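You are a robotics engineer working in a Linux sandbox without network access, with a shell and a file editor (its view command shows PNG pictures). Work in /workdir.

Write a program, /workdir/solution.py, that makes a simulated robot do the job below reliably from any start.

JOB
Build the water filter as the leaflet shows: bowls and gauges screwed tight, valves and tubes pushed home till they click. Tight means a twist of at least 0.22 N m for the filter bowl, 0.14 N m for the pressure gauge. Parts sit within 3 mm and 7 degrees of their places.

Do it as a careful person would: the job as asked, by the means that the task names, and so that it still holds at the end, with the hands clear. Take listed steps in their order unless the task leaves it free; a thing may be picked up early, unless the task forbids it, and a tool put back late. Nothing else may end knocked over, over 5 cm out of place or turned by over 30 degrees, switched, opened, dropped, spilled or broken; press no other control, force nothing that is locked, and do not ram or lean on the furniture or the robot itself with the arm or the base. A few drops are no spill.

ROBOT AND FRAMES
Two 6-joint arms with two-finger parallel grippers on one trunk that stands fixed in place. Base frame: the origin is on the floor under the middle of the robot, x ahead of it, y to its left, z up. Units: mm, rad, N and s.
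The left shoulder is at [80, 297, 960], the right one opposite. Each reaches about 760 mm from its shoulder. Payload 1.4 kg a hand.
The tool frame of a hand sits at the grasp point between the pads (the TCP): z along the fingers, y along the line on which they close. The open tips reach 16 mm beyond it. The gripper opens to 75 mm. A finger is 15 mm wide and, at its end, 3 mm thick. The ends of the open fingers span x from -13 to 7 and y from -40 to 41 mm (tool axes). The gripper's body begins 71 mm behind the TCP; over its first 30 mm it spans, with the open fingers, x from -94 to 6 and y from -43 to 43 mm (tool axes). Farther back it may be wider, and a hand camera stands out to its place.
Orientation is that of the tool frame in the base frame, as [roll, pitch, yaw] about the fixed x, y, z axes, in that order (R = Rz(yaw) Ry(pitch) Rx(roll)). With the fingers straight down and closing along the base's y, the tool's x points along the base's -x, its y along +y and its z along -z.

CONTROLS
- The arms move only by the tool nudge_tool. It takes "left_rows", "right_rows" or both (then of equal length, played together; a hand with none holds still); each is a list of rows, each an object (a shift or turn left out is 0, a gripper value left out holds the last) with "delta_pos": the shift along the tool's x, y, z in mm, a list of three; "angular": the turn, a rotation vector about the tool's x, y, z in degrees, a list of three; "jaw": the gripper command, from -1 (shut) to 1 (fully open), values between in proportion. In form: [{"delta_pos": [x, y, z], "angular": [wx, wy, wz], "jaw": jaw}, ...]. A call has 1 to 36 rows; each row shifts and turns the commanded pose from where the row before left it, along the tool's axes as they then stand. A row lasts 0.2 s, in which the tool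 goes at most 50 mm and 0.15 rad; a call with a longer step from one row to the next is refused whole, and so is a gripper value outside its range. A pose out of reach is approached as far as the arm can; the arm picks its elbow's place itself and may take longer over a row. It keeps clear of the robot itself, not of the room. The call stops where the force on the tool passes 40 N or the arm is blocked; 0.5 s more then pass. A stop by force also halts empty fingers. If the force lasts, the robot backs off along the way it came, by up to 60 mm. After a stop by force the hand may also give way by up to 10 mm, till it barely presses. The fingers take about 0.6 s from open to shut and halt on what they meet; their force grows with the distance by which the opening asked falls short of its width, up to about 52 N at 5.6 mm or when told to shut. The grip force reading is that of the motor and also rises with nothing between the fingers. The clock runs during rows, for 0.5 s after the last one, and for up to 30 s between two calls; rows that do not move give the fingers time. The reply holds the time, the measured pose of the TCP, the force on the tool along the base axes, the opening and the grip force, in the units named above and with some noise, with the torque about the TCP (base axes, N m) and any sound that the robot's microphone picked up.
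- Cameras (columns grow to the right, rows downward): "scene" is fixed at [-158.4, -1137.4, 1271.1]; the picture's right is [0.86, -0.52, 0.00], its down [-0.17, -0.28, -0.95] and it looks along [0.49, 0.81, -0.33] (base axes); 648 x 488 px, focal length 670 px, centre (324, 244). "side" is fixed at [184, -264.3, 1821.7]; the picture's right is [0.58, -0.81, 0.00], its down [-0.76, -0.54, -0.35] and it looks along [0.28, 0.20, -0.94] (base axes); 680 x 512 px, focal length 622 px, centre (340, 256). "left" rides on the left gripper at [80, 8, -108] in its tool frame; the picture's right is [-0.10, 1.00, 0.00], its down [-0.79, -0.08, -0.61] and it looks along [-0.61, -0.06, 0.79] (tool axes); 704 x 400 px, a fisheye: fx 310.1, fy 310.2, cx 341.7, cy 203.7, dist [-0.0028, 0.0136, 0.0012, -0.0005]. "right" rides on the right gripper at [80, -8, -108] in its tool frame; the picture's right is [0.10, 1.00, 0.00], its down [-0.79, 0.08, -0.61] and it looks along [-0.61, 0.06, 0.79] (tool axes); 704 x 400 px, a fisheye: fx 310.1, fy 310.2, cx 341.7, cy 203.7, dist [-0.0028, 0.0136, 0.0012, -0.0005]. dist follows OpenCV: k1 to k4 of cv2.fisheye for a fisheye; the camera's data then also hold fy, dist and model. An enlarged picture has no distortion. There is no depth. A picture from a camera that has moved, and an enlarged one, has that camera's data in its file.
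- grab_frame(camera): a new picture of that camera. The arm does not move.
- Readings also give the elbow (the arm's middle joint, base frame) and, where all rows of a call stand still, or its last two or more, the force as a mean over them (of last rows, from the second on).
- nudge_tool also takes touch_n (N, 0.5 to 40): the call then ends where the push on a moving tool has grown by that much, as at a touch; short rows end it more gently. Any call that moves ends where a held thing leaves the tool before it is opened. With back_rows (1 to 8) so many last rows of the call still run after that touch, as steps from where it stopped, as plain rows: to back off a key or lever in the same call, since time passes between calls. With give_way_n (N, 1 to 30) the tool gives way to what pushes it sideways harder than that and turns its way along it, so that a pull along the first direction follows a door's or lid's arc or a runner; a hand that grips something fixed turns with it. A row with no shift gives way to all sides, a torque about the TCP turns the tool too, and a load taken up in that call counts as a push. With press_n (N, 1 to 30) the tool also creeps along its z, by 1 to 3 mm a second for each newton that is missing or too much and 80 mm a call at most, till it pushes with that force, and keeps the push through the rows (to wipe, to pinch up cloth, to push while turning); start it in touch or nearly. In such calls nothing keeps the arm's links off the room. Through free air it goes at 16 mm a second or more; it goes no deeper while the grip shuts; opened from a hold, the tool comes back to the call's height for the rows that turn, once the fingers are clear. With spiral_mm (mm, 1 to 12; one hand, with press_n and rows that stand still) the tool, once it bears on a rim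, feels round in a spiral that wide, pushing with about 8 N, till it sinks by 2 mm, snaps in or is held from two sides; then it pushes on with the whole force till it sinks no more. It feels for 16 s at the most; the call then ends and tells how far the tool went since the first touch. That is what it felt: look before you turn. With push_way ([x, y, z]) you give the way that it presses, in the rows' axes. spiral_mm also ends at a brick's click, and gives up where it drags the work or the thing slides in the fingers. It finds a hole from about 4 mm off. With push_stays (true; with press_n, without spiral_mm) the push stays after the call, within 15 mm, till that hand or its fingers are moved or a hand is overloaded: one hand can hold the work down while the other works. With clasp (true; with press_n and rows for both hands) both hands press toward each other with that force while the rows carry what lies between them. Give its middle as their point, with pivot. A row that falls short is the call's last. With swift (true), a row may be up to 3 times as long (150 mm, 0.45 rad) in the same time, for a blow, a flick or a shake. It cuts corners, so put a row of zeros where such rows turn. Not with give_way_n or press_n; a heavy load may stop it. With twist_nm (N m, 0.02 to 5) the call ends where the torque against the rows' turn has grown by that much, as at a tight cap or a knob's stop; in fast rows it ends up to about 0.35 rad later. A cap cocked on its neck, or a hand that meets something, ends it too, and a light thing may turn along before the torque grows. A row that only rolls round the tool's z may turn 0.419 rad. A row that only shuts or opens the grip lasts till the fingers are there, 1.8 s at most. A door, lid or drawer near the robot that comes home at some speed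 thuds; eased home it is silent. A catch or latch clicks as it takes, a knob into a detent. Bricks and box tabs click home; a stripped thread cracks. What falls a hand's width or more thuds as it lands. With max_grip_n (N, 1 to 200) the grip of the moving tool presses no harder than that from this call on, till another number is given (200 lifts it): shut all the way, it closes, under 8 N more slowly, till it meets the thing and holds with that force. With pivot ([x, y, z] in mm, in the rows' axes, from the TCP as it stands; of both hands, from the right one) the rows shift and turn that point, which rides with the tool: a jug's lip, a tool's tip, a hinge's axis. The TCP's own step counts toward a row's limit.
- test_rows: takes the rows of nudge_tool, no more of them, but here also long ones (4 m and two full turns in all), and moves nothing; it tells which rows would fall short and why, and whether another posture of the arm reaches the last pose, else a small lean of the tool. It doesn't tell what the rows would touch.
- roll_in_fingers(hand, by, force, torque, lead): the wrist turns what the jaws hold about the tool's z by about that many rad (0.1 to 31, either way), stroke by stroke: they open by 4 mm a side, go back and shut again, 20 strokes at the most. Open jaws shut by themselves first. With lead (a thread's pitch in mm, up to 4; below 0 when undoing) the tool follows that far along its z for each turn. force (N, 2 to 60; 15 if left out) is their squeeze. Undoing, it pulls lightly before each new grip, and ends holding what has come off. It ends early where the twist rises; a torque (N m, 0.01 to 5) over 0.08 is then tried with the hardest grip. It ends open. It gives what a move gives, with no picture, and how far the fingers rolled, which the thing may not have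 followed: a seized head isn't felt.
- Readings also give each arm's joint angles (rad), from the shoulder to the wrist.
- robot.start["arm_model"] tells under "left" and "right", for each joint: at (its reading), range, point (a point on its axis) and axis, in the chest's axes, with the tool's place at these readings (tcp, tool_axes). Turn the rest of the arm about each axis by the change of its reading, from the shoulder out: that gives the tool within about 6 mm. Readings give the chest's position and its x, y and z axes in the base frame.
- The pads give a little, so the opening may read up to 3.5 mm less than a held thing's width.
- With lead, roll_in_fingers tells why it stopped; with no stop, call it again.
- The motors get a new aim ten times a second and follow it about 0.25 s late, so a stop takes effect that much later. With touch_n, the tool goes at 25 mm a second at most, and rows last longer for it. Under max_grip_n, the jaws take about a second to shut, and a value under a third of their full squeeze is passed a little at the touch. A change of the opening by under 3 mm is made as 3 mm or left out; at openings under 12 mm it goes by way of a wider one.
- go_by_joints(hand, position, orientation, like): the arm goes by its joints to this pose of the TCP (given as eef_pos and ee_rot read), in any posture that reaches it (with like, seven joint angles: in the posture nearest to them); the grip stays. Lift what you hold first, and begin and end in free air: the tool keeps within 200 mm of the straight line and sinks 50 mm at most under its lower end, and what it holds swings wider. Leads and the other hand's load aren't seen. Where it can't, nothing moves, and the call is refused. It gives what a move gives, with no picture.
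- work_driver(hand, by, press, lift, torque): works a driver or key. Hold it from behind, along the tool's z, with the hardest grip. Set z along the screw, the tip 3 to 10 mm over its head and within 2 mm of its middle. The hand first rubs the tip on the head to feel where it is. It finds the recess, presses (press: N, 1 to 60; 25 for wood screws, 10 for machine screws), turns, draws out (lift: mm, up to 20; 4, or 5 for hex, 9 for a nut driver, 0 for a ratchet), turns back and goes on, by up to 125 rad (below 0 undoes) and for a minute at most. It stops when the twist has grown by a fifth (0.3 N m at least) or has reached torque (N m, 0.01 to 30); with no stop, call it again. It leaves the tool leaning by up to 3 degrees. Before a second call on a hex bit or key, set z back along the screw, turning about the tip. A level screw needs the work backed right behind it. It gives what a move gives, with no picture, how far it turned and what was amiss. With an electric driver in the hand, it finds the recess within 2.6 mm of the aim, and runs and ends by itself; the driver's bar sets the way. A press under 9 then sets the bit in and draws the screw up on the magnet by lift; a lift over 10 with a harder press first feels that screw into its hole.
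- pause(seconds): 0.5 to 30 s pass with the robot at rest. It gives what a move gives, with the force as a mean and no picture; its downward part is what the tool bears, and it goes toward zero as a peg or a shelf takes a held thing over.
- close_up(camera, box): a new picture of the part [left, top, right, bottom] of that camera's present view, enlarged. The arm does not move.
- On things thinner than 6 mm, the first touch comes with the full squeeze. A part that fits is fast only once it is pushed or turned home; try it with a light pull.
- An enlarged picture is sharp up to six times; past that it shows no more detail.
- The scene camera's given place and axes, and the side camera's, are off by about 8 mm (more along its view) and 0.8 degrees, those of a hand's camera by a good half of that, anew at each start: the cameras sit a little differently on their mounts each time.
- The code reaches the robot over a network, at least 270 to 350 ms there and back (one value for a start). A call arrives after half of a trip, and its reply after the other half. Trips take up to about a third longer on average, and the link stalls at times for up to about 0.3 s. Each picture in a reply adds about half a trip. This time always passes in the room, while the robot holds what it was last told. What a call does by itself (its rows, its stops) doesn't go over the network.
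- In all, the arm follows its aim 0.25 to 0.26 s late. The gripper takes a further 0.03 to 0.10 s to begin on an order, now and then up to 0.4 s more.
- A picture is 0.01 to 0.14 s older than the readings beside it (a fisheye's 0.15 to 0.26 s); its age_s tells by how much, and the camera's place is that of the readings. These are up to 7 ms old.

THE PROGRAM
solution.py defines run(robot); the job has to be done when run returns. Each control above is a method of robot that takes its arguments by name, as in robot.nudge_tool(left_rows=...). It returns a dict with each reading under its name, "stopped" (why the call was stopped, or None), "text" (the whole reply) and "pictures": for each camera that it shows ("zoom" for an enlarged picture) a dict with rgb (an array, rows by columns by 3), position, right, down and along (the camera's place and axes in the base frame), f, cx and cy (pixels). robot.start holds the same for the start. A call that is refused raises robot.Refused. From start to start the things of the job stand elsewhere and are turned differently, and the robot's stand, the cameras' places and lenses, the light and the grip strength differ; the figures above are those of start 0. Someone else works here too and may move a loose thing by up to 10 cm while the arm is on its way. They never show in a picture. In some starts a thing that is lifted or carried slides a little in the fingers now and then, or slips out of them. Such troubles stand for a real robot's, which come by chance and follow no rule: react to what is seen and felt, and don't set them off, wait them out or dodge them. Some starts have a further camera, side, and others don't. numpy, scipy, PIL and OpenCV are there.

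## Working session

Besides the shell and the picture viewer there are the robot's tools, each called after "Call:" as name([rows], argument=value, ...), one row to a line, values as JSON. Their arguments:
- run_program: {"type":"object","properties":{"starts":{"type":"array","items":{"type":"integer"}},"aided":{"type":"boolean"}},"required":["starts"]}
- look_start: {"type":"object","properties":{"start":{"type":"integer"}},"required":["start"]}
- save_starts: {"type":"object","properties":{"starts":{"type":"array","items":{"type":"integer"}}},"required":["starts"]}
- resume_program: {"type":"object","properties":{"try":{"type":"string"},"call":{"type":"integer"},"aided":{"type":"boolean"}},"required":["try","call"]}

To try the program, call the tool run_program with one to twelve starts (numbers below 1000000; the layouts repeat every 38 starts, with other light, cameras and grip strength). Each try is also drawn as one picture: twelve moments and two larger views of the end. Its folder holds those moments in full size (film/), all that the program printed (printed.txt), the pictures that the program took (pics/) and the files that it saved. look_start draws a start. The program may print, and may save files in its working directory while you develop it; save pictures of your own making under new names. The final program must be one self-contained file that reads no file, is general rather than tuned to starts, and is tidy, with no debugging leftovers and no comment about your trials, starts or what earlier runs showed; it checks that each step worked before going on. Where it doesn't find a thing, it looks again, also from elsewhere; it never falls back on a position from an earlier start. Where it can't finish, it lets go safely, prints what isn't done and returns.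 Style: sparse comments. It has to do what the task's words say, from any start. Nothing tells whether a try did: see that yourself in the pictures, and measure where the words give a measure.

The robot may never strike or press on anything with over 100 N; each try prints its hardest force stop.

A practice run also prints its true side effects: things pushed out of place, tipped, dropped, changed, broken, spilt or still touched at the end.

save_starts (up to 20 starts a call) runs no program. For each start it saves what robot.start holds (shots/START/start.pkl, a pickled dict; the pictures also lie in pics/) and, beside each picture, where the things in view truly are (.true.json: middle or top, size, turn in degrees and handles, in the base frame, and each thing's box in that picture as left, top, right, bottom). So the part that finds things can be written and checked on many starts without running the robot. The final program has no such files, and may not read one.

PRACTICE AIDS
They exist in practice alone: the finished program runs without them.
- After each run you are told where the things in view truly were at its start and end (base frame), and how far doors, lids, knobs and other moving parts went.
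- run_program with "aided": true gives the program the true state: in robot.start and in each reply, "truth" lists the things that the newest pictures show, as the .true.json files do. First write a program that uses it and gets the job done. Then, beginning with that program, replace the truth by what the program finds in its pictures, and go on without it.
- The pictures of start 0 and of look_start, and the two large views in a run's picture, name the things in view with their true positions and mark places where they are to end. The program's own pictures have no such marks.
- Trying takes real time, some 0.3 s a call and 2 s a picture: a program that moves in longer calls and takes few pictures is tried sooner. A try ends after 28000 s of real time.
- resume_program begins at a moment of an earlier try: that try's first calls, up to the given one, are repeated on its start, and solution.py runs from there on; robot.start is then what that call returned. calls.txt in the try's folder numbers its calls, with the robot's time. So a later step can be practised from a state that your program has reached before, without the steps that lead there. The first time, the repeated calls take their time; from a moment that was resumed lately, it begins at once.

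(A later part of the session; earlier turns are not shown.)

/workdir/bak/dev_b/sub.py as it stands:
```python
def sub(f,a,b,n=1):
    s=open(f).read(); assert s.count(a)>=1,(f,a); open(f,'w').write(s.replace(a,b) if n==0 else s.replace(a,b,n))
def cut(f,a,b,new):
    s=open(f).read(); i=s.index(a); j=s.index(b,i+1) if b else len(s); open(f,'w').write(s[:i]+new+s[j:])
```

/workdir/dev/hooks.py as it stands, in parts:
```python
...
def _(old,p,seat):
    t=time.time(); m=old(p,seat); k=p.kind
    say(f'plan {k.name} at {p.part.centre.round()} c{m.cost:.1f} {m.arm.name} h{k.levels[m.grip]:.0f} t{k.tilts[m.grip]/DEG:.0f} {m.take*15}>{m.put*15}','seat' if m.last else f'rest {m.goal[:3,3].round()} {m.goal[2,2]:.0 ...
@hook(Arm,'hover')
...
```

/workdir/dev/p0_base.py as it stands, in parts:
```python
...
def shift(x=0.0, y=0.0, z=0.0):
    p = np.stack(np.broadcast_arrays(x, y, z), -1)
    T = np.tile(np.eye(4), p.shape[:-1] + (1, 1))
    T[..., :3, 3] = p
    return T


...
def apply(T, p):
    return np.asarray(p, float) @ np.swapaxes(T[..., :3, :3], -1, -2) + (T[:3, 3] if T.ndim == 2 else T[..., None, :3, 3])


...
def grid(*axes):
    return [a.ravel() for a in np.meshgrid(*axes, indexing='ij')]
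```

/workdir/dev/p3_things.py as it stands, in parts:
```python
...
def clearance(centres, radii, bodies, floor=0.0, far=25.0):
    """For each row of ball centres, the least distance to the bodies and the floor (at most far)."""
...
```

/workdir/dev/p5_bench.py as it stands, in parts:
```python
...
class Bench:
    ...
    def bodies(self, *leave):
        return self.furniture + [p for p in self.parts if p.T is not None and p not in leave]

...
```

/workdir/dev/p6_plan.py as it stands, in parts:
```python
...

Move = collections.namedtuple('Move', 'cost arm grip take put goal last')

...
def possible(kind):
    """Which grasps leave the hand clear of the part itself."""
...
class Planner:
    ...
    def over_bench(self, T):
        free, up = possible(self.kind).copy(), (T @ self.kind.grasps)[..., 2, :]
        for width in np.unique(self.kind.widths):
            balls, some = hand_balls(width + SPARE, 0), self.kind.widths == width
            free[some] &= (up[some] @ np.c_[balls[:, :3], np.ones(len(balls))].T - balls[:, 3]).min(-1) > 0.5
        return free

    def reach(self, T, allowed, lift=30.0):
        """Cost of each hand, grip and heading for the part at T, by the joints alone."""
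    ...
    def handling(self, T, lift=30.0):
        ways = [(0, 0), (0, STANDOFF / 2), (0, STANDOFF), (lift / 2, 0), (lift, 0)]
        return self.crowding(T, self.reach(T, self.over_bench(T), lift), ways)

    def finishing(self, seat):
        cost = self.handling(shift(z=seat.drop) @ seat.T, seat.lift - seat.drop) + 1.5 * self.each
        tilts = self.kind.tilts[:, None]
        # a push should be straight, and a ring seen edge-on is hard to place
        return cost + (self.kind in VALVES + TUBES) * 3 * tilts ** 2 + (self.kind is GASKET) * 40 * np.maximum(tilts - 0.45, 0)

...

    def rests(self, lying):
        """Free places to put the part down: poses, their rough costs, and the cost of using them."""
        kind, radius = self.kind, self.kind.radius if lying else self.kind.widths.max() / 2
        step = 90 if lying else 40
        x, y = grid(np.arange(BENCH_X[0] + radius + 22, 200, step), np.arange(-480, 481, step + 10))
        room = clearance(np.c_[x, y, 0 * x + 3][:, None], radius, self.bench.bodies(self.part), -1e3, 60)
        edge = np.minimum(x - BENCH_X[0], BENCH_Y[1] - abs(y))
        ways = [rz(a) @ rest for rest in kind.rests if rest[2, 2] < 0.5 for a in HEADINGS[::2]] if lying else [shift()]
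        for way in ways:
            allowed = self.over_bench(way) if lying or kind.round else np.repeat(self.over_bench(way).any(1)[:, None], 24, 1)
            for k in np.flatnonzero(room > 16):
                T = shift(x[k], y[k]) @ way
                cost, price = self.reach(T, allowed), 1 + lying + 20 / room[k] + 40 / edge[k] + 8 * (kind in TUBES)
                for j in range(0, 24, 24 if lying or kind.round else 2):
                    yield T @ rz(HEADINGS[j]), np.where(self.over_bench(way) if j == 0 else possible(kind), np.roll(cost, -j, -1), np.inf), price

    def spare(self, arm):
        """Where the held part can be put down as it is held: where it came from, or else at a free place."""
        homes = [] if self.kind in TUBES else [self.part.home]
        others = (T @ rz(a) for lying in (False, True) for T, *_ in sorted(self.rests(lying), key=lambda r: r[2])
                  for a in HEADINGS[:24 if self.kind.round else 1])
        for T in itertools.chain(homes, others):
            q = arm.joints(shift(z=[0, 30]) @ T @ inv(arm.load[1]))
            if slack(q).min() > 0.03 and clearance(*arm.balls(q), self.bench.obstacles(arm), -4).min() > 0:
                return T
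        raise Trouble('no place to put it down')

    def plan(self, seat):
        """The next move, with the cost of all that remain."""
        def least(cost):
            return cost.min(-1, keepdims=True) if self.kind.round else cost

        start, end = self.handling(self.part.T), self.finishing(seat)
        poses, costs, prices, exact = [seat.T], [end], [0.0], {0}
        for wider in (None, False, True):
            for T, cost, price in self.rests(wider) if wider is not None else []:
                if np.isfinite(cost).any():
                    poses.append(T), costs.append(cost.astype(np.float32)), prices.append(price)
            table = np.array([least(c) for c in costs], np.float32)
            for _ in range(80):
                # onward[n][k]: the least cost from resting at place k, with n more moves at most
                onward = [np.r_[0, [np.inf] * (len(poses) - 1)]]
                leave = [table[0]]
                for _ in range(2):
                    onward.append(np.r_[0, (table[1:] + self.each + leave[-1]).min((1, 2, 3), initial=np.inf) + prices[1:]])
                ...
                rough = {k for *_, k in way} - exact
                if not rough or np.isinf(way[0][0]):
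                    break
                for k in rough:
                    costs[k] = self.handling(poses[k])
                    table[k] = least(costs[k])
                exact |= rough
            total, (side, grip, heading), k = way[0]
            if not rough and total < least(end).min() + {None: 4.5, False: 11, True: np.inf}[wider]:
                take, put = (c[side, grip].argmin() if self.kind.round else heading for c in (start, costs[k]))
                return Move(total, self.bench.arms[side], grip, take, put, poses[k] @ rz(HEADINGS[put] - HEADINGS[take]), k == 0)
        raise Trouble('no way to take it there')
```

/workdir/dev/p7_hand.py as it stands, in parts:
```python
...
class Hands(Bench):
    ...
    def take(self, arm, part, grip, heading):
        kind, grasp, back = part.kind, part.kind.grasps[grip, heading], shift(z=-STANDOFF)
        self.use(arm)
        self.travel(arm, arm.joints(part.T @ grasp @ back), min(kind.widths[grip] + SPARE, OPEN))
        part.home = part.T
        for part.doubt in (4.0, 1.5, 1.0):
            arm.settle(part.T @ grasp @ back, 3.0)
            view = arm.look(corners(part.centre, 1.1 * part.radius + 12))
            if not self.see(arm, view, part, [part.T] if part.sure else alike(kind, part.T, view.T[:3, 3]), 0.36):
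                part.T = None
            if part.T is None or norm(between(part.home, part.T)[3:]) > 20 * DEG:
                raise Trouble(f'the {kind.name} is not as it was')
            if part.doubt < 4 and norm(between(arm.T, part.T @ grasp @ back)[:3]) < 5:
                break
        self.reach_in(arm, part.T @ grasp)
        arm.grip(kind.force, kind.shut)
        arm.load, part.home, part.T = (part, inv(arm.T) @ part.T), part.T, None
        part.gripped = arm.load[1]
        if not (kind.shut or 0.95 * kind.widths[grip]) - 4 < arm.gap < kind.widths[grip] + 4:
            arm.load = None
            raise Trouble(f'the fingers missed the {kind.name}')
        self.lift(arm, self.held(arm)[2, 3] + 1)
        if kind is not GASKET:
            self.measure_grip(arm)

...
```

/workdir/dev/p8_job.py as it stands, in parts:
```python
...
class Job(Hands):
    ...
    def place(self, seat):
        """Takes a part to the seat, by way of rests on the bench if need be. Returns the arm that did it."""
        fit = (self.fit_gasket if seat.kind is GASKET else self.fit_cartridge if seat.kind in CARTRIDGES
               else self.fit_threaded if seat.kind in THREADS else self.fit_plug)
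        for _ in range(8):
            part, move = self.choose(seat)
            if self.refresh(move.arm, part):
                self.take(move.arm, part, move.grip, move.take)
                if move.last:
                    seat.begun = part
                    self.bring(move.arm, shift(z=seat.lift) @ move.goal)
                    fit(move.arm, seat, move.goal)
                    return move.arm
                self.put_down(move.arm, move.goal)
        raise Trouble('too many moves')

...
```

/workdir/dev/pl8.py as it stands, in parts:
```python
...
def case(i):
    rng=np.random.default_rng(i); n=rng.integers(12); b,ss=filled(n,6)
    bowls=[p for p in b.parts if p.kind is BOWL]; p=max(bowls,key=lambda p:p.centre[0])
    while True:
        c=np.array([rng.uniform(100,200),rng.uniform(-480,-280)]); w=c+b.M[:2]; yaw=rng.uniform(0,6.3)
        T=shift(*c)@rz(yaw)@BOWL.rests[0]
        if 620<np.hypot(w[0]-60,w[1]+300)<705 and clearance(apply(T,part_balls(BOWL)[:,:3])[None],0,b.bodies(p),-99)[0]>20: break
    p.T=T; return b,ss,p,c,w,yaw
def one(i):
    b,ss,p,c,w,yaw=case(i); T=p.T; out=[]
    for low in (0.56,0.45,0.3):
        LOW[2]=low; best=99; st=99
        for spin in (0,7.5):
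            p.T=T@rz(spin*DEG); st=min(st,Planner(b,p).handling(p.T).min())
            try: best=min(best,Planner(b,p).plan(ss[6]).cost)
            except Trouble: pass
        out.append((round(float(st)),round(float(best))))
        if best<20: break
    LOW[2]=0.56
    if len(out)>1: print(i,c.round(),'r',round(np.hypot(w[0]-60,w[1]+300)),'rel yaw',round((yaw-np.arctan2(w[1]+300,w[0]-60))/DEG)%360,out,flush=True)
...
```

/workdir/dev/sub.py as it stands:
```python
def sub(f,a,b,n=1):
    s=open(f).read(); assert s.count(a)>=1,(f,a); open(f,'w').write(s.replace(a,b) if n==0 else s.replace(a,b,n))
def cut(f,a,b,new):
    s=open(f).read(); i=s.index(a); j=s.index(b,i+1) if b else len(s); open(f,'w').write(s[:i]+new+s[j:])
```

```bash
cd /workdir/dev; export OMP_NUM_THREADS=1; python3 - <<'E'
from sub import *
cut('p6_plan.py',"    def rests(self, lying):","    def spare",'''    def rests(self, lying, step):
        """Free places to put the part down: poses, their rough costs, and the cost of using them."""
        kind, radius = self.kind, self.kind.widths.max() / 2
        x, y = grid(np.arange(BENCH_X[0] + radius + 22, 200, step), np.arange(-480, 481, step + 10))
        ways = [rz(a) @ rest for rest in kind.rests if rest[2, 2] < 0.5 for a in HEADINGS[::2]] if lying else [shift()]
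        for way in ways:
            allowed = self.over_bench(way) if lying or kind.round else np.repeat(self.over_bench(way).any(1)[:, None], 24, 1)
            axis = np.c_[x, y, 0 * x + 3][:, None] + apply(way, np.outer(np.linspace(0, kind.height, 5), Z)) * [1, 1, 0]
            room = clearance(axis, radius, self.bench.bodies(self.part), -1e3, 60)
            edge = np.minimum(axis[..., 0] - BENCH_X[0], BENCH_Y[1] - abs(axis[..., 1])).min(1)
            for k in np.flatnonzero((room > 16) & (edge > radius + 20)):
                T = shift(x[k], y[k]) @ way
                cost, price = self.reach(T, allowed), 1 + lying + 20 / room[k] + 40 / edge[k] + 8 * (kind in TUBES)
                for j in range(0, 24, 24 if lying or kind.round else 2):
                    yield T @ rz(HEADINGS[j]), np.where(self.over_bench(way) if j == 0 else possible(kind), np.roll(cost, -j, -1), np.inf), price

''')
sub('p6_plan.py',"sorted(self.rests(lying), key","sorted(self.rests(lying, 60), key")
sub('p6_plan.py',"""        for wider in (None, False, True):
            for T, cost, price in self.rests(wider) if wider is not None else []:
""","""        for rests, extra in (([], 4.5), (self.rests(False, 40), 11), (self.rests(True, 90), 18), (self.rests(True, 47), np.inf)):
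            for T, cost, price in rests:
""")
sub('p6_plan.py',"least(end).min() + {None: 4.5, False: 11, True: np.inf}[wider]:","least(end).min() + extra:")
sub('pl8.py',"    p.T=T; return","    for q,s in zip([q for q in bowls if q is not p],ss[7:9]): q.T=s.T; q.fitted=True\n    p.T=T; return")
sub('pl8.py',"    while True:","    for q,s in zip([q for q in bowls if q is not p],ss[7:9]): q.T=s.T; q.fitted=True\n    while True:")
sub('pl8.py',"if best<20: break","if best<25: break")
E
time python3 pl8.py 120
```

```text
4 [ 151. -285.] r 664 rel yaw 38 [(99, 99), (5, 14)]
7 [ 190. -325.] r 697 rel yaw 76 [(99, 99), (99, 99), (99, 99)]
13 [ 186. -318.] r 691 rel yaw 97 [(99, 99), (99, 99), (9, 18)]
40 [ 169. -292.] r 683 rel yaw 31 [(99, 99), (99, 99), (99, 99)]
53 [ 172. -414.] r 681 rel yaw 343 [(99, 99), (8, 17)]
44 [ 126. -399.] r 666 rel yaw 9 [(99, 99), (99, 99), (99, 99)]
89 [ 177. -334.] r 684 rel yaw 11 [(99, 99), (99, 99), (99, 99)]
96 [ 173. -370.] r 679 rel yaw 180 [(99, 99), (99, 99), (13, 19)]
99 [ 157. -378.] r 662 rel yaw 350 [(99, 99), (99, 99), (99, 99)]
real	1m54.114s
user	3m41.062s
sys	0m1.785s
```

```bash
cd /workdir/dev; export OMP_NUM_THREADS=1; python3 - <<'E'
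from sub import *
sub('p6_plan.py',"""        start, end = self.handling(self.part.T), self.finishing(seat)
""","""        spins = np.array([0, 7.5 * DEG][:1 + self.kind.round])
        start, end = np.concatenate([self.handling(self.part.T @ rz(a)) for a in spins], -1), self.finishing(seat)
""")
sub('p6_plan.py',"""                return Move(total, self.bench.arms[side], grip, take, put, poses[k] @ rz(HEADINGS[put] - HEADINGS[take]), k == 0)""",
"""                take = np.add.outer(spins, HEADINGS).flat[take]
                return Move(total, self.bench.arms[side], grip, take, poses[k] @ rz(HEADINGS[put] - take), k == 0)""")
sub('p6_plan.py',"'cost arm grip take put goal last'","'cost arm grip heading goal last'")
sub('p7_hand.py',"part.kind, part.kind.grasps[grip, heading], shift","part.kind, rz(heading) @ part.kind.grasps[grip, 0], shift")
sub('p8_job.py',"move.grip, move.take)","move.grip, move.heading)")
sub('hooks.py',"{m.take*15}>{m.put*15}","{m.heading/DEG:.0f}")
sub('pl6.py',"{m.take*15}>{m.put*15}","{m.heading/DEG:.0f}")
E
time python3 pl6.py 10.5 | cut -c1-170
```

```text
L0 outlet valve [ -86. -453.] yaw 45 | c11 r h8 t110 120 [-130. -304.]L | c6 r h42 t60 120 [ -20. -280.] | c3 r h42 t25 45  3.4s
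L1 inlet valve  [-193.  402.] yaw -149 | c11 l h42 t-90 315 [-28. 341.]L | c6 l h42 t-40 300 [-60. 320.] | c3 l h42 t25 315  4.3s
L4 inlet valve  [-163.  188.] yaw 156 | c11 l h42 t-90 315 [ 71. 332.]L | c6 l h42 t-40 300 [-60. 270.] | c3 l h42 t25 315  7.0s
L5 outlet valve [  84. -430.] yaw -60 | c11 r h8 t130 120 [-220. -456.]L | c6 r h42 t60 120 [ -60. -280.] | c3 r h42 t25 45  4.8s
L8 outlet valve [-185. -367.] yaw -3 | c11 r h8 t110 120 [-220. -256.]L | c6 r h42 t60 120 [ -20. -280.] | c3 r h42 t25 45  3.3s
L9 outlet valve [-85. -77.] yaw 97 | c14 l h42 t-45 300 [-220.   70.] | c3 r h42 t20 330  5.7s
L10 outlet valve [-180. -291.] yaw 172 | c12 r h42 t-90 315 [ -16. -280.]L | c6 r h42 t-40 300 [-140. -180.] | c3 r h42 t25 45  8.2s
L11 outlet valve [ -19. -267.] yaw -76 | c13 r h42 t-55 300 [-180. -430.] | c3 r h42 t25 45  12.0s
moves 19.333333333333332
real	2m9.605s
user	3m25.464s
sys	0m2.897s
```

Call:
run_program(starts=[38,39,40,41,42,44,45,46,47,48], aided=true)

```text
start 38: the program ran to its end; ended at 3393 s after 1705 calls; force stops 1, the hardest at 43 N; side effects: none; picture: runs/047_start38/film.png
truly, at the start (base frame, mm): bowl gasket middle [415.0, 73.0, 755.0], turned -90.0 degrees; sediment cartridge middle [530.0, 405.0, 782.0], turned 81.0 degrees; bowl gasket middle [415.0, -15.0, 755.0], turned -90.0 degrees; carbon cartridge middle [364.0, 328.0, 782.0], turned 160.0 degrees; bowl gasket middle [415.0, -103.0, 755.0], turned -90.0 degrees; polishing cartridge middle [474.0, 238.0, 782.0], turned -152.0 degrees; filter bowl middle [761.0, -331.0, 767.0], turned 51.0 degrees; filter bowl middle [372.0, -457.0, 767.0], turned 25.0 degrees; filter bowl middle [429.0, -338.0, 767.0], turned -175.0 degrees; pressure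 gauge middle [401.0, 182.0, 757.0], turned 7.0 degrees; inlet valve middle [576.0, 281.0, 751.0], turned -152.0 degrees; inlet tube middle [492.0, -380.0, 781.0], turned -90.0 degrees; pressure gauge middle [632.0, 356.0, 757.0], turned 103.0 degrees; outlet valve middle [481.0, -471.0, 751.0], turned 135.0 degrees; outlet tube middle [548.0, -380.0, 781.0], turned -90.0 degrees
truly, at the end (base frame, mm): bowl gasket middle [573.0, 64.0, 784.0], turned -22.0 degrees; sediment cartridge middle [530.0, 405.0, 782.0], turned 81.0 degrees; bowl gasket middle [577.0, -14.0, 786.0], turned -145.0 degrees; carbon cartridge middle [364.0, 328.0, 782.0], turned 160.0 degrees; bowl gasket middle [573.0, -96.0, 773.0], turned -151.0 degrees; polishing cartridge middle [474.0, 238.0, 782.0], turned -152.0 degrees; filter bowl middle [761.0, -331.0, 767.0], turned 51.0 degrees; filter bowl middle [372.0, -457.0, 767.0], turned 25.0 degrees; filter bowl middle [429.0, -338.0, 767.0], turned -175.0 degrees; pressure gauge middle [401.0, 182.0, 757.0], turned 7.0 degrees; inlet valve middle [576.0, 281.0, 751.0], turned -152.0 degrees; inlet tube middle [492.0, -380.0, 781.0], turned -90.0 degrees; pressure gauge middle [632.0, 356.0, 757.0], turned 103.0 degrees; outlet valve middle [481.0, -471.0, 751.0], turned 135.0 degrees; outlet tube middle [548.0, -380.0, 781.0], turned -90.0 degrees
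Trying again: the part could not be lined up.
Trying again: the part could not be lined up.
Trying again: the hand is held back.
Trying again: the gasket slipped out of the fingers.
Trying again: the gasket slipped out of the fingers.
Trying again: the part could not be lined up.
Trying again: the gasket slipped out of the fingers.
Trying again: the hand is held back.
Trying again: the gasket slipped out of the fingers.
Trying again: the gasket slipped out of the fingers.
Trying again: the gasket slipped out of the fingers.
Trying again: the gasket slipped out of the fingers.
Trying again: the gasket slipped out of the fingers.
Trying again: the gasket slipped out of the fingers.
Trying again: the gasket slipped out of the fingers.
Trying again: the gasket slipped out of the fingers.
Not fitted: gasket, gasket, sediment cartridge, carbon cartridge, polishing cartridge, bowl, bowl, bowl, gauge, gauge, inlet valve, outlet valve, inlet tube, outlet tube.

start 39: the program ran to its end; ended at 3792 s after 1888 calls; force stops 8, the hardest at 241 N; side effects: none; picture: runs/047_start39/film.png
truly, at the start (base frame, mm): bowl gasket middle [415.0, 173.0, 755.0], turned -90.0 degrees; sediment cartridge middle [430.0, 405.0, 782.0], turned 173.0 degrees; bowl gasket middle [415.0, 85.0, 755.0], turned -90.0 degrees; carbon cartridge middle [368.0, 260.0, 782.0], turned -136.0 degrees; bowl gasket middle [415.0, -3.0, 755.0], turned -90.0 degrees; polishing cartridge middle [519.0, 492.0, 782.0], turned -70.0 degrees; filter bowl middle [368.0, -351.0, 767.0], turned 0.0 degrees; filter bowl middle [441.0, -165.0, 767.0], turned -39.0 degrees; filter bowl middle [691.0, -197.0, 767.0], turned 144.0 degrees; pressure gauge middle [446.0, 270.0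, 757.0], turned 8.0 degrees; inlet valve middle [371.0, 490.0, 751.0], turned -59.0 degrees; inlet tube middle [492.0, -280.0, 781.0], turned -90.0 degrees; pressure gauge middle [567.0, 399.0, 757.0], turned 127.0 degrees; outlet valve middle [489.0, -42.0, 751.0], turned -2.0 degrees; outlet tube middle [548.0, -280.0, 781.0], turned -90.0 degrees
truly, at the end (base frame, mm): bowl gasket middle [566.0, 169.0, 786.0], turned 3.0 degrees; sediment cartridge middle [430.0, 405.0, 782.0], turned 173.0 degrees; bowl gasket middle [572.0, 85.0, 773.0], turned -21.0 degrees; carbon cartridge middle [368.0, 260.0, 782.0], turned -136.0 degrees; bowl gasket middle [574.0, 3.0, 785.0], turned -26.0 degrees; polishing cartridge middle [519.0, 492.0, 782.0], turned -70.0 degrees; filter bowl middle [368.0, -351.0, 767.0], turned 0.0 degrees; filter bowl middle [441.0, -165.0, 767.0], turned -39.0 degrees; filter bowl middle [691.0, -197.0, 767.0], turned 144.0 degrees; pressure gauge middle [446.0, 270.0, 757.0], turned 8.0 degrees; inlet valve middle [371.0, 490.0, 751.0], turned -59.0 degrees; inlet tube middle [492.0, -280.0, 781.0], turned -90.0 degrees; pressure gauge middle [567.0, 399.0, 757.0], turned 127.0 degrees; outlet valve middle [489.0, -42.0, 751.0], turned -2.0 degrees; outlet tube middle [548.0, -280.0, 781.0], turned -90.0 degrees
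Trying again: the hand is held back.
Trying again: the arm met something on its way.
Trying again: the hand is held back.
Trying again: the part could not be lined up.
Trying again: the gasket slipped out of the fingers.
Trying again: the gasket slipped out of the fingers.
Trying again: no gasket can be taken.
Trying again: the gasket slipped out of the fingers.
Trying again: the gasket slipped out of the fingers.
Trying again: no gasket can be taken.
Trying again: the gasket slipped out of the fingers.
Trying again: the gasket slipped out of the fingers.
Trying again: no gasket can be taken.
Trying again: the gasket slipped out of the fingers.
Trying again: the gasket slipped out of the fingers.
Trying again: no gasket can be taken.
Trying again: the gasket slipped out of the fingers.
Trying again: no gasket can be taken.
Trying again: the gasket slipped out of the fingers.
Trying again: no gasket can be taken.
Trying again: the gasket slipped out of the fingers.
Not fitted: gasket, gasket, sediment cartridge, carbon cartridge, polishing cartridge, bowl, bowl, bowl, gauge, gauge, inlet valve, outlet valve, inlet tube, outlet tube.

start 40: the program ran to its end; ended at 2260 s after 1106 calls; force stops 1, the hardest at 44 N; side effects: none; picture: runs/047_start40/film.png
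truly, at the start (base frame, mm): bowl gasket middle [365.0, 123.0, 755.0], turned -90.0 degrees; sediment cartridge middle [658.0, 301.0, 782.0], turned 30.0 degrees; bowl gasket middle [365.0, 35.0, 755.0], turned -90.0 degrees; carbon cartridge middle [500.0, 386.0, 782.0], turned -176.0 degrees; bowl gasket middle [365.0, -53.0, 755.0], turned -90.0 degrees; polishing cartridge middle [377.0, 223.0, 782.0], turned -150.0 degrees; filter bowl middle [351.0, -217.0, 767.0], turned 61.0 degrees; filter bowl middle [393.0, -431.0, 767.0], turned -105.0 degrees; filter bowl middle [632.0, -299.0, 767.0], turned -82.0 degrees; pressure gauge middle [578.0, 433.0, 757.0], turned 112.0 degrees; inlet valve middle [316.0, 227.0, 751.0], turned -9.0 degrees; inlet tube middle [442.0, -330.0, 781.0], turned -90.0 degrees; pressure gauge middle [550.0, 298.0, 757.0], turned 110.0 degrees; outlet valve middle [328.0, -411.0, 751.0], turned 19.0 degrees; outlet tube middle [498.0, -330.0, 781.0], turned -90.0 degrees
truly, at the end (base frame, mm): bowl gasket middle [467.0, 17.0, 773.0], turned 127.0 degrees; sediment cartridge middle [658.0, 301.0, 782.0], turned 30.0 degrees; bowl gasket middle [531.0, -50.0, 786.0], turned -179.0 degrees; carbon cartridge middle [500.0, 386.0, 782.0], turned -176.0 degrees; bowl gasket middle [522.0, -44.0, 773.0], turned -128.0 degrees; polishing cartridge middle [377.0, 223.0, 782.0], turned -150.0 degrees; filter bowl middle [351.0, -217.0, 767.0], turned 61.0 degrees; filter bowl middle [393.0, -431.0, 767.0], turned -105.0 degrees; filter bowl middle [632.0, -299.0, 767.0], turned -82.0 degrees; pressure gauge middle [578.0, 433.0, 757.0], turned 112.0 degrees; inlet valve middle [316.0, 227.0, 751.0], turned -9.0 degrees; inlet tube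 middle [442.0, -330.0, 781.0], turned -90.0 degrees; pressure gauge middle [550.0, 298.0, 757.0], turned 110.0 degrees; outlet valve middle [328.0, -411.0, 751.0], turned 19.0 degrees; outlet tube middle [498.0, -330.0, 781.0], turned -90.0 degrees; leaflet middle [695.0, 18.0, 873.0], turned -92.0 degrees
Trying again: the part could not be lined up.
Trying again: the part could not be lined up.
Trying again: the hand is held back.
Trying again: the part could not be lined up.
Trying again: the part could not be lined up.
Trying again: the part could not be lined up.
Trying again: the part could not be lined up.
Trying again: the part could not be lined up.
Trying again: the hand is held back.
Trying again: the fingers missed the gasket.
Trying again: no gasket can be taken.

start 41: the program ran to its end; ended at 6132 s after 3254 calls; force stops 0; side effects: none; picture: runs/047_start41/film.png
truly, at the start (base frame, mm): bowl gasket middle [365.0, 73.0, 755.0], turned -90.0 degrees; sediment cartridge middle [477.0, 387.0, 782.0], turned -14.0 degrees; bowl gasket middle [365.0, -15.0, 755.0], turned -90.0 degrees; carbon cartridge middle [409.0, 202.0, 782.0], turned -73.0 degrees; bowl gasket middle [365.0, -103.0, 755.0], turned -90.0 degrees; polishing cartridge middle [301.0, 312.0, 782.0], turned 3.0 degrees; filter bowl middle [361.0, -469.0, 767.0], turned 143.0 degrees; filter bowl middle [324.0, -341.0, 767.0], turned -166.0 degrees; filter bowl middle [539.0, -248.0, 767.0], turned 163.0 degrees; pressure gauge middle [551.0, 189.0, 757.0], turned -168.0 degrees; inlet valve middle [327.0, 213.0, 751.0], turned -163.0 degrees; inlet tube middle [442.0, -380.0, 781.0], turned -90.0 degrees; pressure gauge middle [356.0, 412.0,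 757.0], turned 0.0 degrees; outlet valve middle [370.0, -205.0, 751.0], turned -128.0 degrees; outlet tube middle [498.0, -380.0, 781.0], turned -90.0 degrees
truly, at the end (base frame, mm): bowl gasket middle [526.0, 69.0, 786.0], turned -53.0 degrees; sediment cartridge middle [477.0, 387.0, 782.0], turned -14.0 degrees; bowl gasket middle [504.0, -28.0, 792.0], turned -139.0 degrees; carbon cartridge middle [404.0, 209.0, 782.0], turned -75.0 degrees; bowl gasket middle [521.0, -94.0, 785.0], turned 109.0 degrees; polishing cartridge middle [301.0, 312.0, 782.0], turned 3.0 degrees; filter bowl middle [361.0, -469.0, 767.0], turned 143.0 degrees; filter bowl middle [324.0, -341.0, 767.0], turned -166.0 degrees; filter bowl middle [539.0, -248.0, 767.0], turned 163.0 degrees; pressure gauge middle [551.0, 189.0, 757.0], turned -168.0 degrees; inlet valve middle [327.0, 213.0, 751.0], turned -163.0 degrees; inlet tube middle [442.0, -380.0, 781.0], turned -90.0 degrees; pressure gauge middle [356.0, 412.0, 757.0], turned 0.0 degrees; outlet valve middle [370.0, -205.0, 751.0], turned -128.0 degrees; outlet tube middle [498.0, -380.0, 781.0], turned -90.0 degrees
Trying again: the gasket slipped out of the fingers.
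Trying again: the part could not be lined up.
Trying again: the gasket is not in its seat.
Trying again: the gasket slipped out of the fingers.
Trying again: the gasket slipped out of the fingers.
Trying again: the gasket slipped out of the fingers.
Trying again: the gasket slipped out of the fingers.
Trying again: no gasket can be taken.
Trying again: the gasket slipped out of the fingers.
Trying again: the gasket slipped out of the fingers.
Trying again: no gasket can be taken.
Trying again: the gasket slipped out of the fingers.
Trying again: the gasket slipped out of the fingers.
Trying again: no gasket can be taken.
Trying again: the gasket slipped out of the fingers.
Trying again: the gasket slipped out of the fingers.
Trying again: no gasket can be taken.
Trying again: the gasket slipped out of the fingers.
Trying again: the gasket slipped out of the fingers.
Trying again: no gasket can be taken.
Trying again: the gasket slipped out of the fingers.
Trying again: the gasket slipped out of the fingers.
Trying again: no gasket can be taken.
Trying again: the gasket slipped out of the fingers.
Not fitted: gasket, gasket, gasket, sediment cartridge, carbon cartridge, polishing cartridge, bowl, bowl, bowl, gauge, gauge, inlet valve, outlet valve, inlet tube, outlet tube.

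start 42: the program ran to its end; ended at 3176 s after 1677 calls; force stops 0; side effects: none; picture: runs/047_start42/film.png
truly, at the start (base frame, mm): bowl gasket middle [365.0, -27.0, 755.0], turned -90.0 degrees; sediment cartridge middle [496.0, 327.0, 782.0], turned -36.0 degrees; bowl gasket middle [365.0, -115.0, 755.0], turned -90.0 degrees; carbon cartridge middle [438.0, 226.0, 782.0], turned 125.0 degrees; bowl gasket middle [365.0, -203.0, 755.0], turned -90.0 degrees; polishing cartridge middle [572.0, 187.0, 782.0], turned -152.0 degrees; filter bowl middle [303.0, -347.0, 767.0], turned 29.0 degrees; filter bowl middle [706.0, -436.0, 767.0], turned -85.0 degrees; filter bowl middle [547.0, -388.0, 767.0], turned 15.0 degrees; pressure gauge middle [479.0, 121.0, 757.0], turned 8.0 degrees; inlet valve middle [354.0, 76.0, 751.0], turned -114.0 degrees; inlet tube middle [442.0, -480.0, 781.0], turned -90.0 degrees; pressure gauge middle [307.0, 192.0, 757.0], turned -63.0 degrees; outlet valve middle [431.0, -313.0, 751.0], turned 22.0 degrees; outlet tube middle [498.0, -480.0, 781.0], turned -90.0 degrees
truly, at the end (base frame, mm): bowl gasket middle [522.0, -35.0, 773.0], turned -88.0 degrees; sediment cartridge middle [496.0, 327.0, 782.0], turned -36.0 degrees; bowl gasket middle [519.0, -118.0, 786.0], turned 85.0 degrees; carbon cartridge middle [438.0, 226.0, 782.0], turned 125.0 degrees; bowl gasket middle [357.0, -200.0, 755.0], turned -95.0 degrees; polishing cartridge middle [572.0, 187.0, 782.0], turned -152.0 degrees; filter bowl middle [303.0, -347.0, 767.0], turned 29.0 degrees; filter bowl middle [706.0, -436.0, 767.0], turned -85.0 degrees; filter bowl middle [547.0, -388.0, 767.0], turned 15.0 degrees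; pressure gauge middle [479.0, 121.0, 757.0], turned 8.0 degrees; inlet valve middle [354.0, 76.0, 751.0], turned -114.0 degrees; inlet tube middle [442.0, -480.0, 781.0], turned -90.0 degrees; pressure gauge middle [307.0, 192.0, 757.0], turned -63.0 degrees; outlet valve middle [431.0, -313.0, 751.0], turned 22.0 degrees; outlet tube middle [498.0, -480.0, 781.0], turned -90.0 degrees
Trying again: the gasket is not in its seat.
Trying again: the gasket slipped out of the fingers.
Trying again: the part could not be lined up.
Trying again: the gasket slipped out of the fingers.
Trying again: the part could not be lined up.
Trying again: the part could not be lined up.
Trying again: the gasket slipped out of the fingers.
Trying again: the part could not be lined up.
Trying again: the part could not be lined up.
Trying again: the part could not be lined up.
Trying again: the part could not be lined up.
Trying again: the gasket is not in its seat.
Trying again: the gasket slipped out of the fingers.
Trying again: the gasket slipped out of the fingers.
Trying again: the part could not be lined up.
Trying again: the gasket slipped out of the fingers.
Trying again: the part could not be lined up.
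Trying again: the gasket slipped out of the fingers.
Trying again: the part could not be lined up.
Not fitted: gasket, gasket, sediment cartridge, carbon cartridge, polishing cartridge, bowl, bowl, bowl, gauge, gauge, inlet valve, outlet valve, inlet tube, outlet tube.

start 44: the program ran to its end; ended at 3695 s after 1890 calls; force stops 1, the hardest at 45 N; side effects: sink gasket0 on the floor; picture: runs/047_start44/film.png
truly, at the start (base frame, mm): bowl gasket middle [415.0, -27.0, 755.0], turned -90.0 degrees; sediment cartridge middle [694.0, 180.0, 782.0], turned -81.0 degrees; bowl gasket middle [415.0, -115.0, 755.0], turned -90.0 degrees; carbon cartridge middle [599.0, 138.0, 782.0], turned 45.0 degrees; bowl gasket middle [415.0, -203.0, 755.0], turned -90.0 degrees; polishing cartridge middle [481.0, -16.0, 782.0], turned 107.0 degrees; filter bowl middle [444.0, -387.0, 767.0], turned 50.0 degrees; filter bowl middle [692.0, -404.0, 767.0], turned -93.0 degrees; filter bowl middle [338.0, -291.0, 767.0], turned 67.0 degrees; pressure gauge middle [490.0, 104.0, 757.0], turned 116.0 degrees; inlet valve middle [537.0, 208.0, 751.0], turned -48.0 degrees; inlet tube middle [492.0, -480.0, 781.0], turned -90.0 degrees; pressure gauge middle [414.0, 172.0, 757.0], turned -76.0 degrees; outlet valve middle [414.0, -526.0, 751.0], turned -138.0 degrees; outlet tube middle [548.0, -480.0, 781.0], turned -90.0 degrees
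truly, at the end (base frame, mm): bowl gasket middle [129.0, -574.0, 3.0], turned 121.0 degrees; sediment cartridge middle [694.0, 180.0, 782.0], turned -81.0 degrees; bowl gasket middle [573.0, -115.0, 773.0], turned -128.0 degrees; carbon cartridge middle [599.0, 138.0, 782.0], turned 45.0 degrees; bowl gasket middle [572.0, -195.0, 773.0], turned -164.0 degrees; polishing cartridge middle [489.0, -13.0, 782.0], turned 106.0 degrees; filter bowl middle [444.0, -387.0, 767.0], turned 50.0 degrees; filter bowl middle [692.0, -404.0, 767.0], turned -93.0 degrees; filter bowl middle [338.0, -291.0, 767.0], turned 67.0 degrees; pressure gauge middle [490.0, 104.0, 757.0], turned 116.0 degrees; inlet valve middle [537.0, 208.0, 751.0], turned -48.0 degrees; inlet tube middle [492.0, -480.0, 781.0], turned -90.0 degrees; pressure gauge middle [414.0, 172.0, 757.0], turned -76.0 degrees; outlet valve middle [414.0, -526.0, 751.0], turned -138.0 degrees; outlet tube middle [548.0, -480.0, 781.0], turned -90.0 degrees
Trying again: the part could not be lined up.
Trying again: the hand is held back.
Trying again: the gasket slipped out of the fingers.
Trying again: the gasket slipped out of the fingers.
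Trying again: no gasket can be taken.
Trying again: the gasket slipped out of the fingers.
Trying again: no gasket can be taken.
Trying again: the gasket slipped out of the fingers.
Trying again: no gasket can be taken.
Trying again: the gasket slipped out of the fingers.
Trying again: no gasket can be taken.
Trying again: the gasket slipped out of the fingers.
Trying again: no gasket can be taken.
Trying again: the gasket slipped out of the fingers.
Trying again: no gasket can be taken.
Trying again: the gasket slipped out of the fingers.
Not fitted: gasket, gasket, sediment cartridge, carbon cartridge, polishing cartridge, bowl, bowl, bowl, gauge, gauge, inlet valve, outlet valve, inlet tube, outlet tube.

start 45: the program ran to its end; ended at 5195 s after 2711 calls; force stops 2, the hardest at 43 N; side effects: none; picture: runs/047_start45/film.png
truly, at the start (base frame, mm): bowl gasket middle [415.0, -27.0, 755.0], turned -90.0 degrees; sediment cartridge middle [410.0, 288.0, 782.0], turned 60.0 degrees; bowl gasket middle [415.0, -115.0, 755.0], turned -90.0 degrees; carbon cartridge middle [524.0, 335.0, 782.0], turned -158.0 degrees; bowl gasket middle [415.0, -203.0, 755.0], turned -90.0 degrees; polishing cartridge middle [490.0, 143.0, 782.0], turned -36.0 degrees; filter bowl middle [552.0, -557.0, 767.0], turned 136.0 degrees; filter bowl middle [733.0, -458.0, 767.0], turned -7.0 degrees; filter bowl middle [409.0, -325.0, 767.0], turned -119.0 degrees; pressure gauge middle [664.0, 250.0, 757.0], turned 129.0 degrees; inlet valve middle [424.0, 55.0, 751.0], turned -126.0 degrees; inlet tube middle [492.0, -480.0, 781.0], turned -90.0 degrees; pressure gauge middle [323.0, 221.0, 757.0], turned -59.0 degrees; outlet valve middle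 [394.0, -509.0, 751.0], turned -26.0 degrees; outlet tube middle [548.0, -480.0, 781.0], turned -90.0 degrees
truly, at the end (base frame, mm): bowl gasket middle [570.0, -30.0, 786.0], turned -105.0 degrees; sediment cartridge middle [410.0, 288.0, 782.0], turned 60.0 degrees; bowl gasket middle [557.0, -147.0, 784.0], turned -163.0 degrees; carbon cartridge middle [524.0, 335.0, 782.0], turned -158.0 degrees; bowl gasket middle [578.0, -112.0, 789.0], turned -112.0 degrees; polishing cartridge middle [490.0, 143.0, 782.0], turned -36.0 degrees; filter bowl middle [552.0, -557.0, 767.0], turned 136.0 degrees; filter bowl middle [733.0, -458.0, 767.0], turned -7.0 degrees; filter bowl middle [409.0, -325.0, 767.0], turned -119.0 degrees; pressure gauge middle [664.0, 250.0, 757.0], turned 129.0 degrees; inlet valve middle [424.0, 55.0, 751.0], turned -126.0 degrees; inlet tube middle [492.0, -480.0, 781.0], turned -90.0 degrees; pressure gauge middle [323.0, 221.0, 757.0], turned -59.0 degrees; outlet valve middle [394.0, -509.0, 751.0], turned -26.0 degrees; outlet tube middle [548.0, -480.0, 781.0], turned -90.0 degrees
Trying again: the part could not be lined up.
Trying again: the part could not be lined up.
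Trying again: the part could not be lined up.
Trying again: the part could not be lined up.
Trying again: the gasket is not in its seat.
Trying again: the gasket is not as it was.
Trying again: the hand is held back.
Trying again: the gasket slipped out of the fingers.
Trying again: the gasket is not as it was.
Trying again: the gasket slipped out of the fingers.
Trying again: the gasket is not as it was.
Trying again: the part could not be lined up.
Trying again: the gasket slipped out of the fingers.
Trying again: the part could not be lined up.
Trying again: no gasket can be taken.
Trying again: the gasket slipped out of the fingers.
Trying again: the hand is held back.
Trying again: the part could not be lined up.
Trying again: the gasket slipped out of the fingers.
Trying again: the part could not be lined up.
Trying again: no gasket can be taken.
Trying again: the gasket slipped out of the fingers.
Trying again: no gasket can be taken.

start 46: the program ran to its end; ended at 2982 s after 1488 calls; force stops 1, the hardest at 41 N; side effects: none; picture: runs/047_start46/film.png
truly, at the start (base frame, mm): bowl gasket middle [415.0, -27.0, 755.0], turned -90.0 degrees; sediment cartridge middle [749.0, 152.0, 782.0], turned -134.0 degrees; bowl gasket middle [415.0, -115.0, 755.0], turned -90.0 degrees; carbon cartridge middle [486.0, -98.0, 782.0], turned 34.0 degrees; bowl gasket middle [415.0, -203.0, 755.0], turned -90.0 degrees; polishing cartridge middle [403.0, 251.0, 782.0], turned -63.0 degrees; filter bowl middle [376.0, -311.0, 767.0], turned 5.0 degrees; filter bowl middle [500.0, -366.0, 767.0], turned 68.0 degrees; filter bowl middle [647.0, -377.0, 767.0], turned -10.0 degrees; pressure gauge middle [451.0, 47.0, 757.0], turned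 174.0 degrees; inlet valve middle [326.0, 223.0, 751.0], turned 114.0 degrees; inlet tube middle [492.0, -480.0, 781.0], turned -90.0 degrees; pressure gauge middle [544.0, 333.0, 757.0], turned 116.0 degrees; outlet valve middle [379.0, -486.0, 751.0], turned 87.0 degrees; outlet tube middle [548.0, -480.0, 781.0], turned -90.0 degrees; leaflet middle [754.0, -115.0, 873.0], turned -90.0 degrees
truly, at the end (base frame, mm): bowl gasket middle [571.0, -36.0, 785.0], turned -159.0 degrees; sediment cartridge middle [749.0, 152.0, 782.0], turned -134.0 degrees; bowl gasket middle [574.0, -115.0, 773.0], turned -133.0 degrees; carbon cartridge middle [487.0, -98.0, 782.0], turned 34.0 degrees; bowl gasket middle [571.0, -196.0, 785.0], turned 143.0 degrees; polishing cartridge middle [403.0, 251.0, 782.0], turned -63.0 degrees; filter bowl middle [376.0, -311.0, 767.0], turned 5.0 degrees; filter bowl middle [500.0, -366.0, 767.0], turned 68.0 degrees; filter bowl middle [647.0, -377.0, 767.0], turned -10.0 degrees; pressure gauge middle [451.0, 47.0, 757.0], turned 174.0 degrees; inlet valve middle [326.0, 223.0, 751.0], turned 114.0 degrees; inlet tube middle [492.0, -480.0, 781.0], turned -90.0 degrees; pressure gauge middle [544.0, 333.0, 757.0], turned 116.0 degrees; outlet valve middle [379.0, -486.0, 751.0], turned 87.0 degrees; outlet tube middle [548.0, -480.0, 781.0], turned -90.0 degrees
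Trying again: the hand is held back.
Trying again: the gasket slipped out of the fingers.
Trying again: the gasket is not in its seat.
Trying again: the gasket slipped out of the fingers.
Trying again: the gasket slipped out of the fingers.
Trying again: the gasket slipped out of the fingers.
Trying again: the gasket slipped out of the fingers.
Trying again: the gasket slipped out of the fingers.
Trying again: the gasket slipped out of the fingers.
Trying again: the gasket slipped out of the fingers.
Trying again: the gasket slipped out of the fingers.
Trying again: the gasket slipped out of the fingers.
Trying again: the gasket slipped out of the fingers.
Trying again: the gasket slipped out of the fingers.
Not fitted: gasket, sediment cartridge, carbon cartridge, polishing cartridge, bowl, bowl, bowl, gauge, gauge, inlet valve, outlet valve, inlet tube, outlet tube.

start 47: the program ran to its end; ended at 2867 s after 1455 calls; force stops 1, the hardest at 43 N; side effects: none; picture: runs/047_start47/film.png
truly, at the start (base frame, mm): bowl gasket middle [415.0, 123.0, 755.0], turned -90.0 degrees; sediment cartridge middle [547.0, 271.0, 782.0], turned 92.0 degrees; bowl gasket middle [415.0, 35.0, 755.0], turned -90.0 degrees; carbon cartridge middle [418.0, 222.0, 782.0], turned 2.0 degrees; bowl gasket middle [415.0, -53.0, 755.0], turned -90.0 degrees; polishing cartridge middle [664.0, 442.0, 782.0], turned -134.0 degrees; filter bowl middle [550.0, -217.0, 767.0], turned -24.0 degrees; filter bowl middle [688.0, -281.0, 767.0], turned 64.0 degrees; filter bowl middle [399.0, -422.0, 767.0], turned -133.0 degrees; pressure gauge middle [584.0, 375.0, 757.0], turned 19.0 degrees; inlet valve middle [710.0, 326.0, 751.0], turned -92.0 degrees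; inlet tube middle [492.0, -330.0, 781.0], turned -90.0 degrees; pressure gauge middle [449.0, 359.0, 757.0], turned 1.0 degrees; outlet valve middle [484.0, -42.0, 751.0], turned -173.0 degrees; outlet tube middle [548.0, -330.0, 781.0], turned -90.0 degrees
truly, at the end (base frame, mm): bowl gasket middle [581.0, 40.0, 786.0], turned -45.0 degrees; sediment cartridge middle [547.0, 271.0, 782.0], turned 92.0 degrees; bowl gasket middle [572.0, 35.0, 773.0], turned -23.0 degrees; carbon cartridge middle [418.0, 222.0, 782.0], turned 2.0 degrees; bowl gasket middle [573.0, -45.0, 773.0], turned -176.0 degrees; polishing cartridge middle [664.0, 442.0, 782.0], turned -134.0 degrees; filter bowl middle [550.0, -217.0, 767.0], turned -24.0 degrees; filter bowl middle [688.0, -281.0, 767.0], turned 64.0 degrees; filter bowl middle [399.0, -422.0, 767.0], turned -133.0 degrees; pressure gauge middle [584.0, 375.0, 757.0], turned 19.0 degrees; inlet valve middle [710.0, 326.0, 751.0], turned -92.0 degrees; inlet tube middle [492.0, -330.0, 781.0], turned -90.0 degrees; pressure gauge middle [449.0, 359.0, 757.0], turned 1.0 degrees; outlet valve middle [484.0, -42.0, 751.0], turned -173.0 degrees; outlet tube middle [548.0, -330.0, 781.0], turned -90.0 degrees; leaflet middle [754.0, 35.0, 873.0], turned -90.0 degrees
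Trying again: the part could not be lined up.
Trying again: the part could not be lined up.
Trying again: the hand is held back.
Trying again: the hand is held back.
Trying again: the hand is held back.
Trying again: the gasket slipped out of the fingers.
Trying again: the fingers missed the gasket.
Trying again: the part could not be lined up.
Trying again: the gasket slipped out of the fingers.
Trying again: no gasket can be taken.
Trying again: the gasket slipped out of the fingers.
Trying again: no gasket can be taken.
Trying again: the gasket slipped out of the fingers.
Trying again: no gasket can be taken.
Trying again: the gasket slipped out of the fingers.
Trying again: no gasket can be taken.
Trying again: the gasket slipped out of the fingers.
Trying again: no gasket can be taken.

start 48: the program ran to its end; ended at 2465 s after 1270 calls; force stops 0; side effects: none; picture: runs/047_start48/film.png
truly, at the start (base frame, mm): bowl gasket middle [415.0, 73.0, 755.0], turned -90.0 degrees; sediment cartridge middle [467.0, 189.0, 782.0], turned -72.0 degrees; bowl gasket middle [415.0, -15.0, 755.0], turned -90.0 degrees; carbon cartridge middle [438.0, 269.0, 782.0], turned -159.0 degrees; bowl gasket middle [415.0, -103.0, 755.0], turned -90.0 degrees; polishing cartridge middle [508.0, 269.0, 782.0], turned -126.0 degrees; filter bowl middle [675.0, -309.0, 767.0], turned 146.0 degrees; filter bowl middle [417.0, -200.0, 767.0], turned 15.0 degrees; filter bowl middle [545.0, -308.0, 767.0], turned -20.0 degrees; pressure gauge middle [602.0, 305.0, 757.0], turned 74.0 degrees; inlet valve middle [574.0, 469.0, 751.0], turned -99.0 degrees; inlet tube middle [492.0, -380.0, 781.0], turned -90.0 degrees; pressure gauge middle [736.0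, 283.0, 757.0], turned -166.0 degrees; outlet valve middle [386.0, -303.0, 751.0], turned -98.0 degrees; outlet tube middle [548.0, -380.0, 781.0], turned -90.0 degrees
truly, at the end (base frame, mm): bowl gasket middle [574.0, 65.0, 773.0], turned -41.0 degrees; sediment cartridge middle [467.0, 189.0, 782.0], turned -72.0 degrees; bowl gasket middle [577.0, -16.0, 786.0], turned -9.0 degrees; carbon cartridge middle [438.0, 269.0, 782.0], turned -159.0 degrees; bowl gasket middle [571.0, -93.0, 786.0], turned -133.0 degrees; polishing cartridge middle [508.0, 269.0, 782.0], turned -126.0 degrees; filter bowl middle [675.0, -309.0, 767.0], turned 146.0 degrees; filter bowl middle [417.0, -200.0, 767.0], turned 15.0 degrees; filter bowl middle [545.0, -308.0, 767.0], turned -20.0 degrees; pressure gauge middle [602.0, 305.0, 757.0], turned 74.0 degrees; inlet valve middle [574.0, 469.0, 751.0], turned -99.0 degrees; inlet tube middle [492.0, -380.0, 781.0], turned -90.0 degrees; pressure gauge middle [736.0, 283.0, 757.0], turned -166.0 degrees; outlet valve middle [386.0, -303.0, 751.0], turned -98.0 degrees; outlet tube middle [548.0, -380.0, 781.0], turned -90.0 degrees; leaflet middle [749.0, 4.0, 873.0], turned -90.0 degrees
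Trying again: the part could not be lined up.
Trying again: the part could not be lined up.
Trying again: the gasket slipped out of the fingers.
Trying again: the hand is held back.
Trying again: the gasket slipped out of the fingers.
Trying again: the gasket slipped out of the fingers.
Trying again: no gasket can be taken.
Trying again: the gasket slipped out of the fingers.
Trying again: no gasket can be taken.
Trying again: the gasket slipped out of the fingers.
Trying again: no gasket can be taken.
Trying again: the gasket slipped out of the fingers.
Trying again: no gasket can be taken.
```

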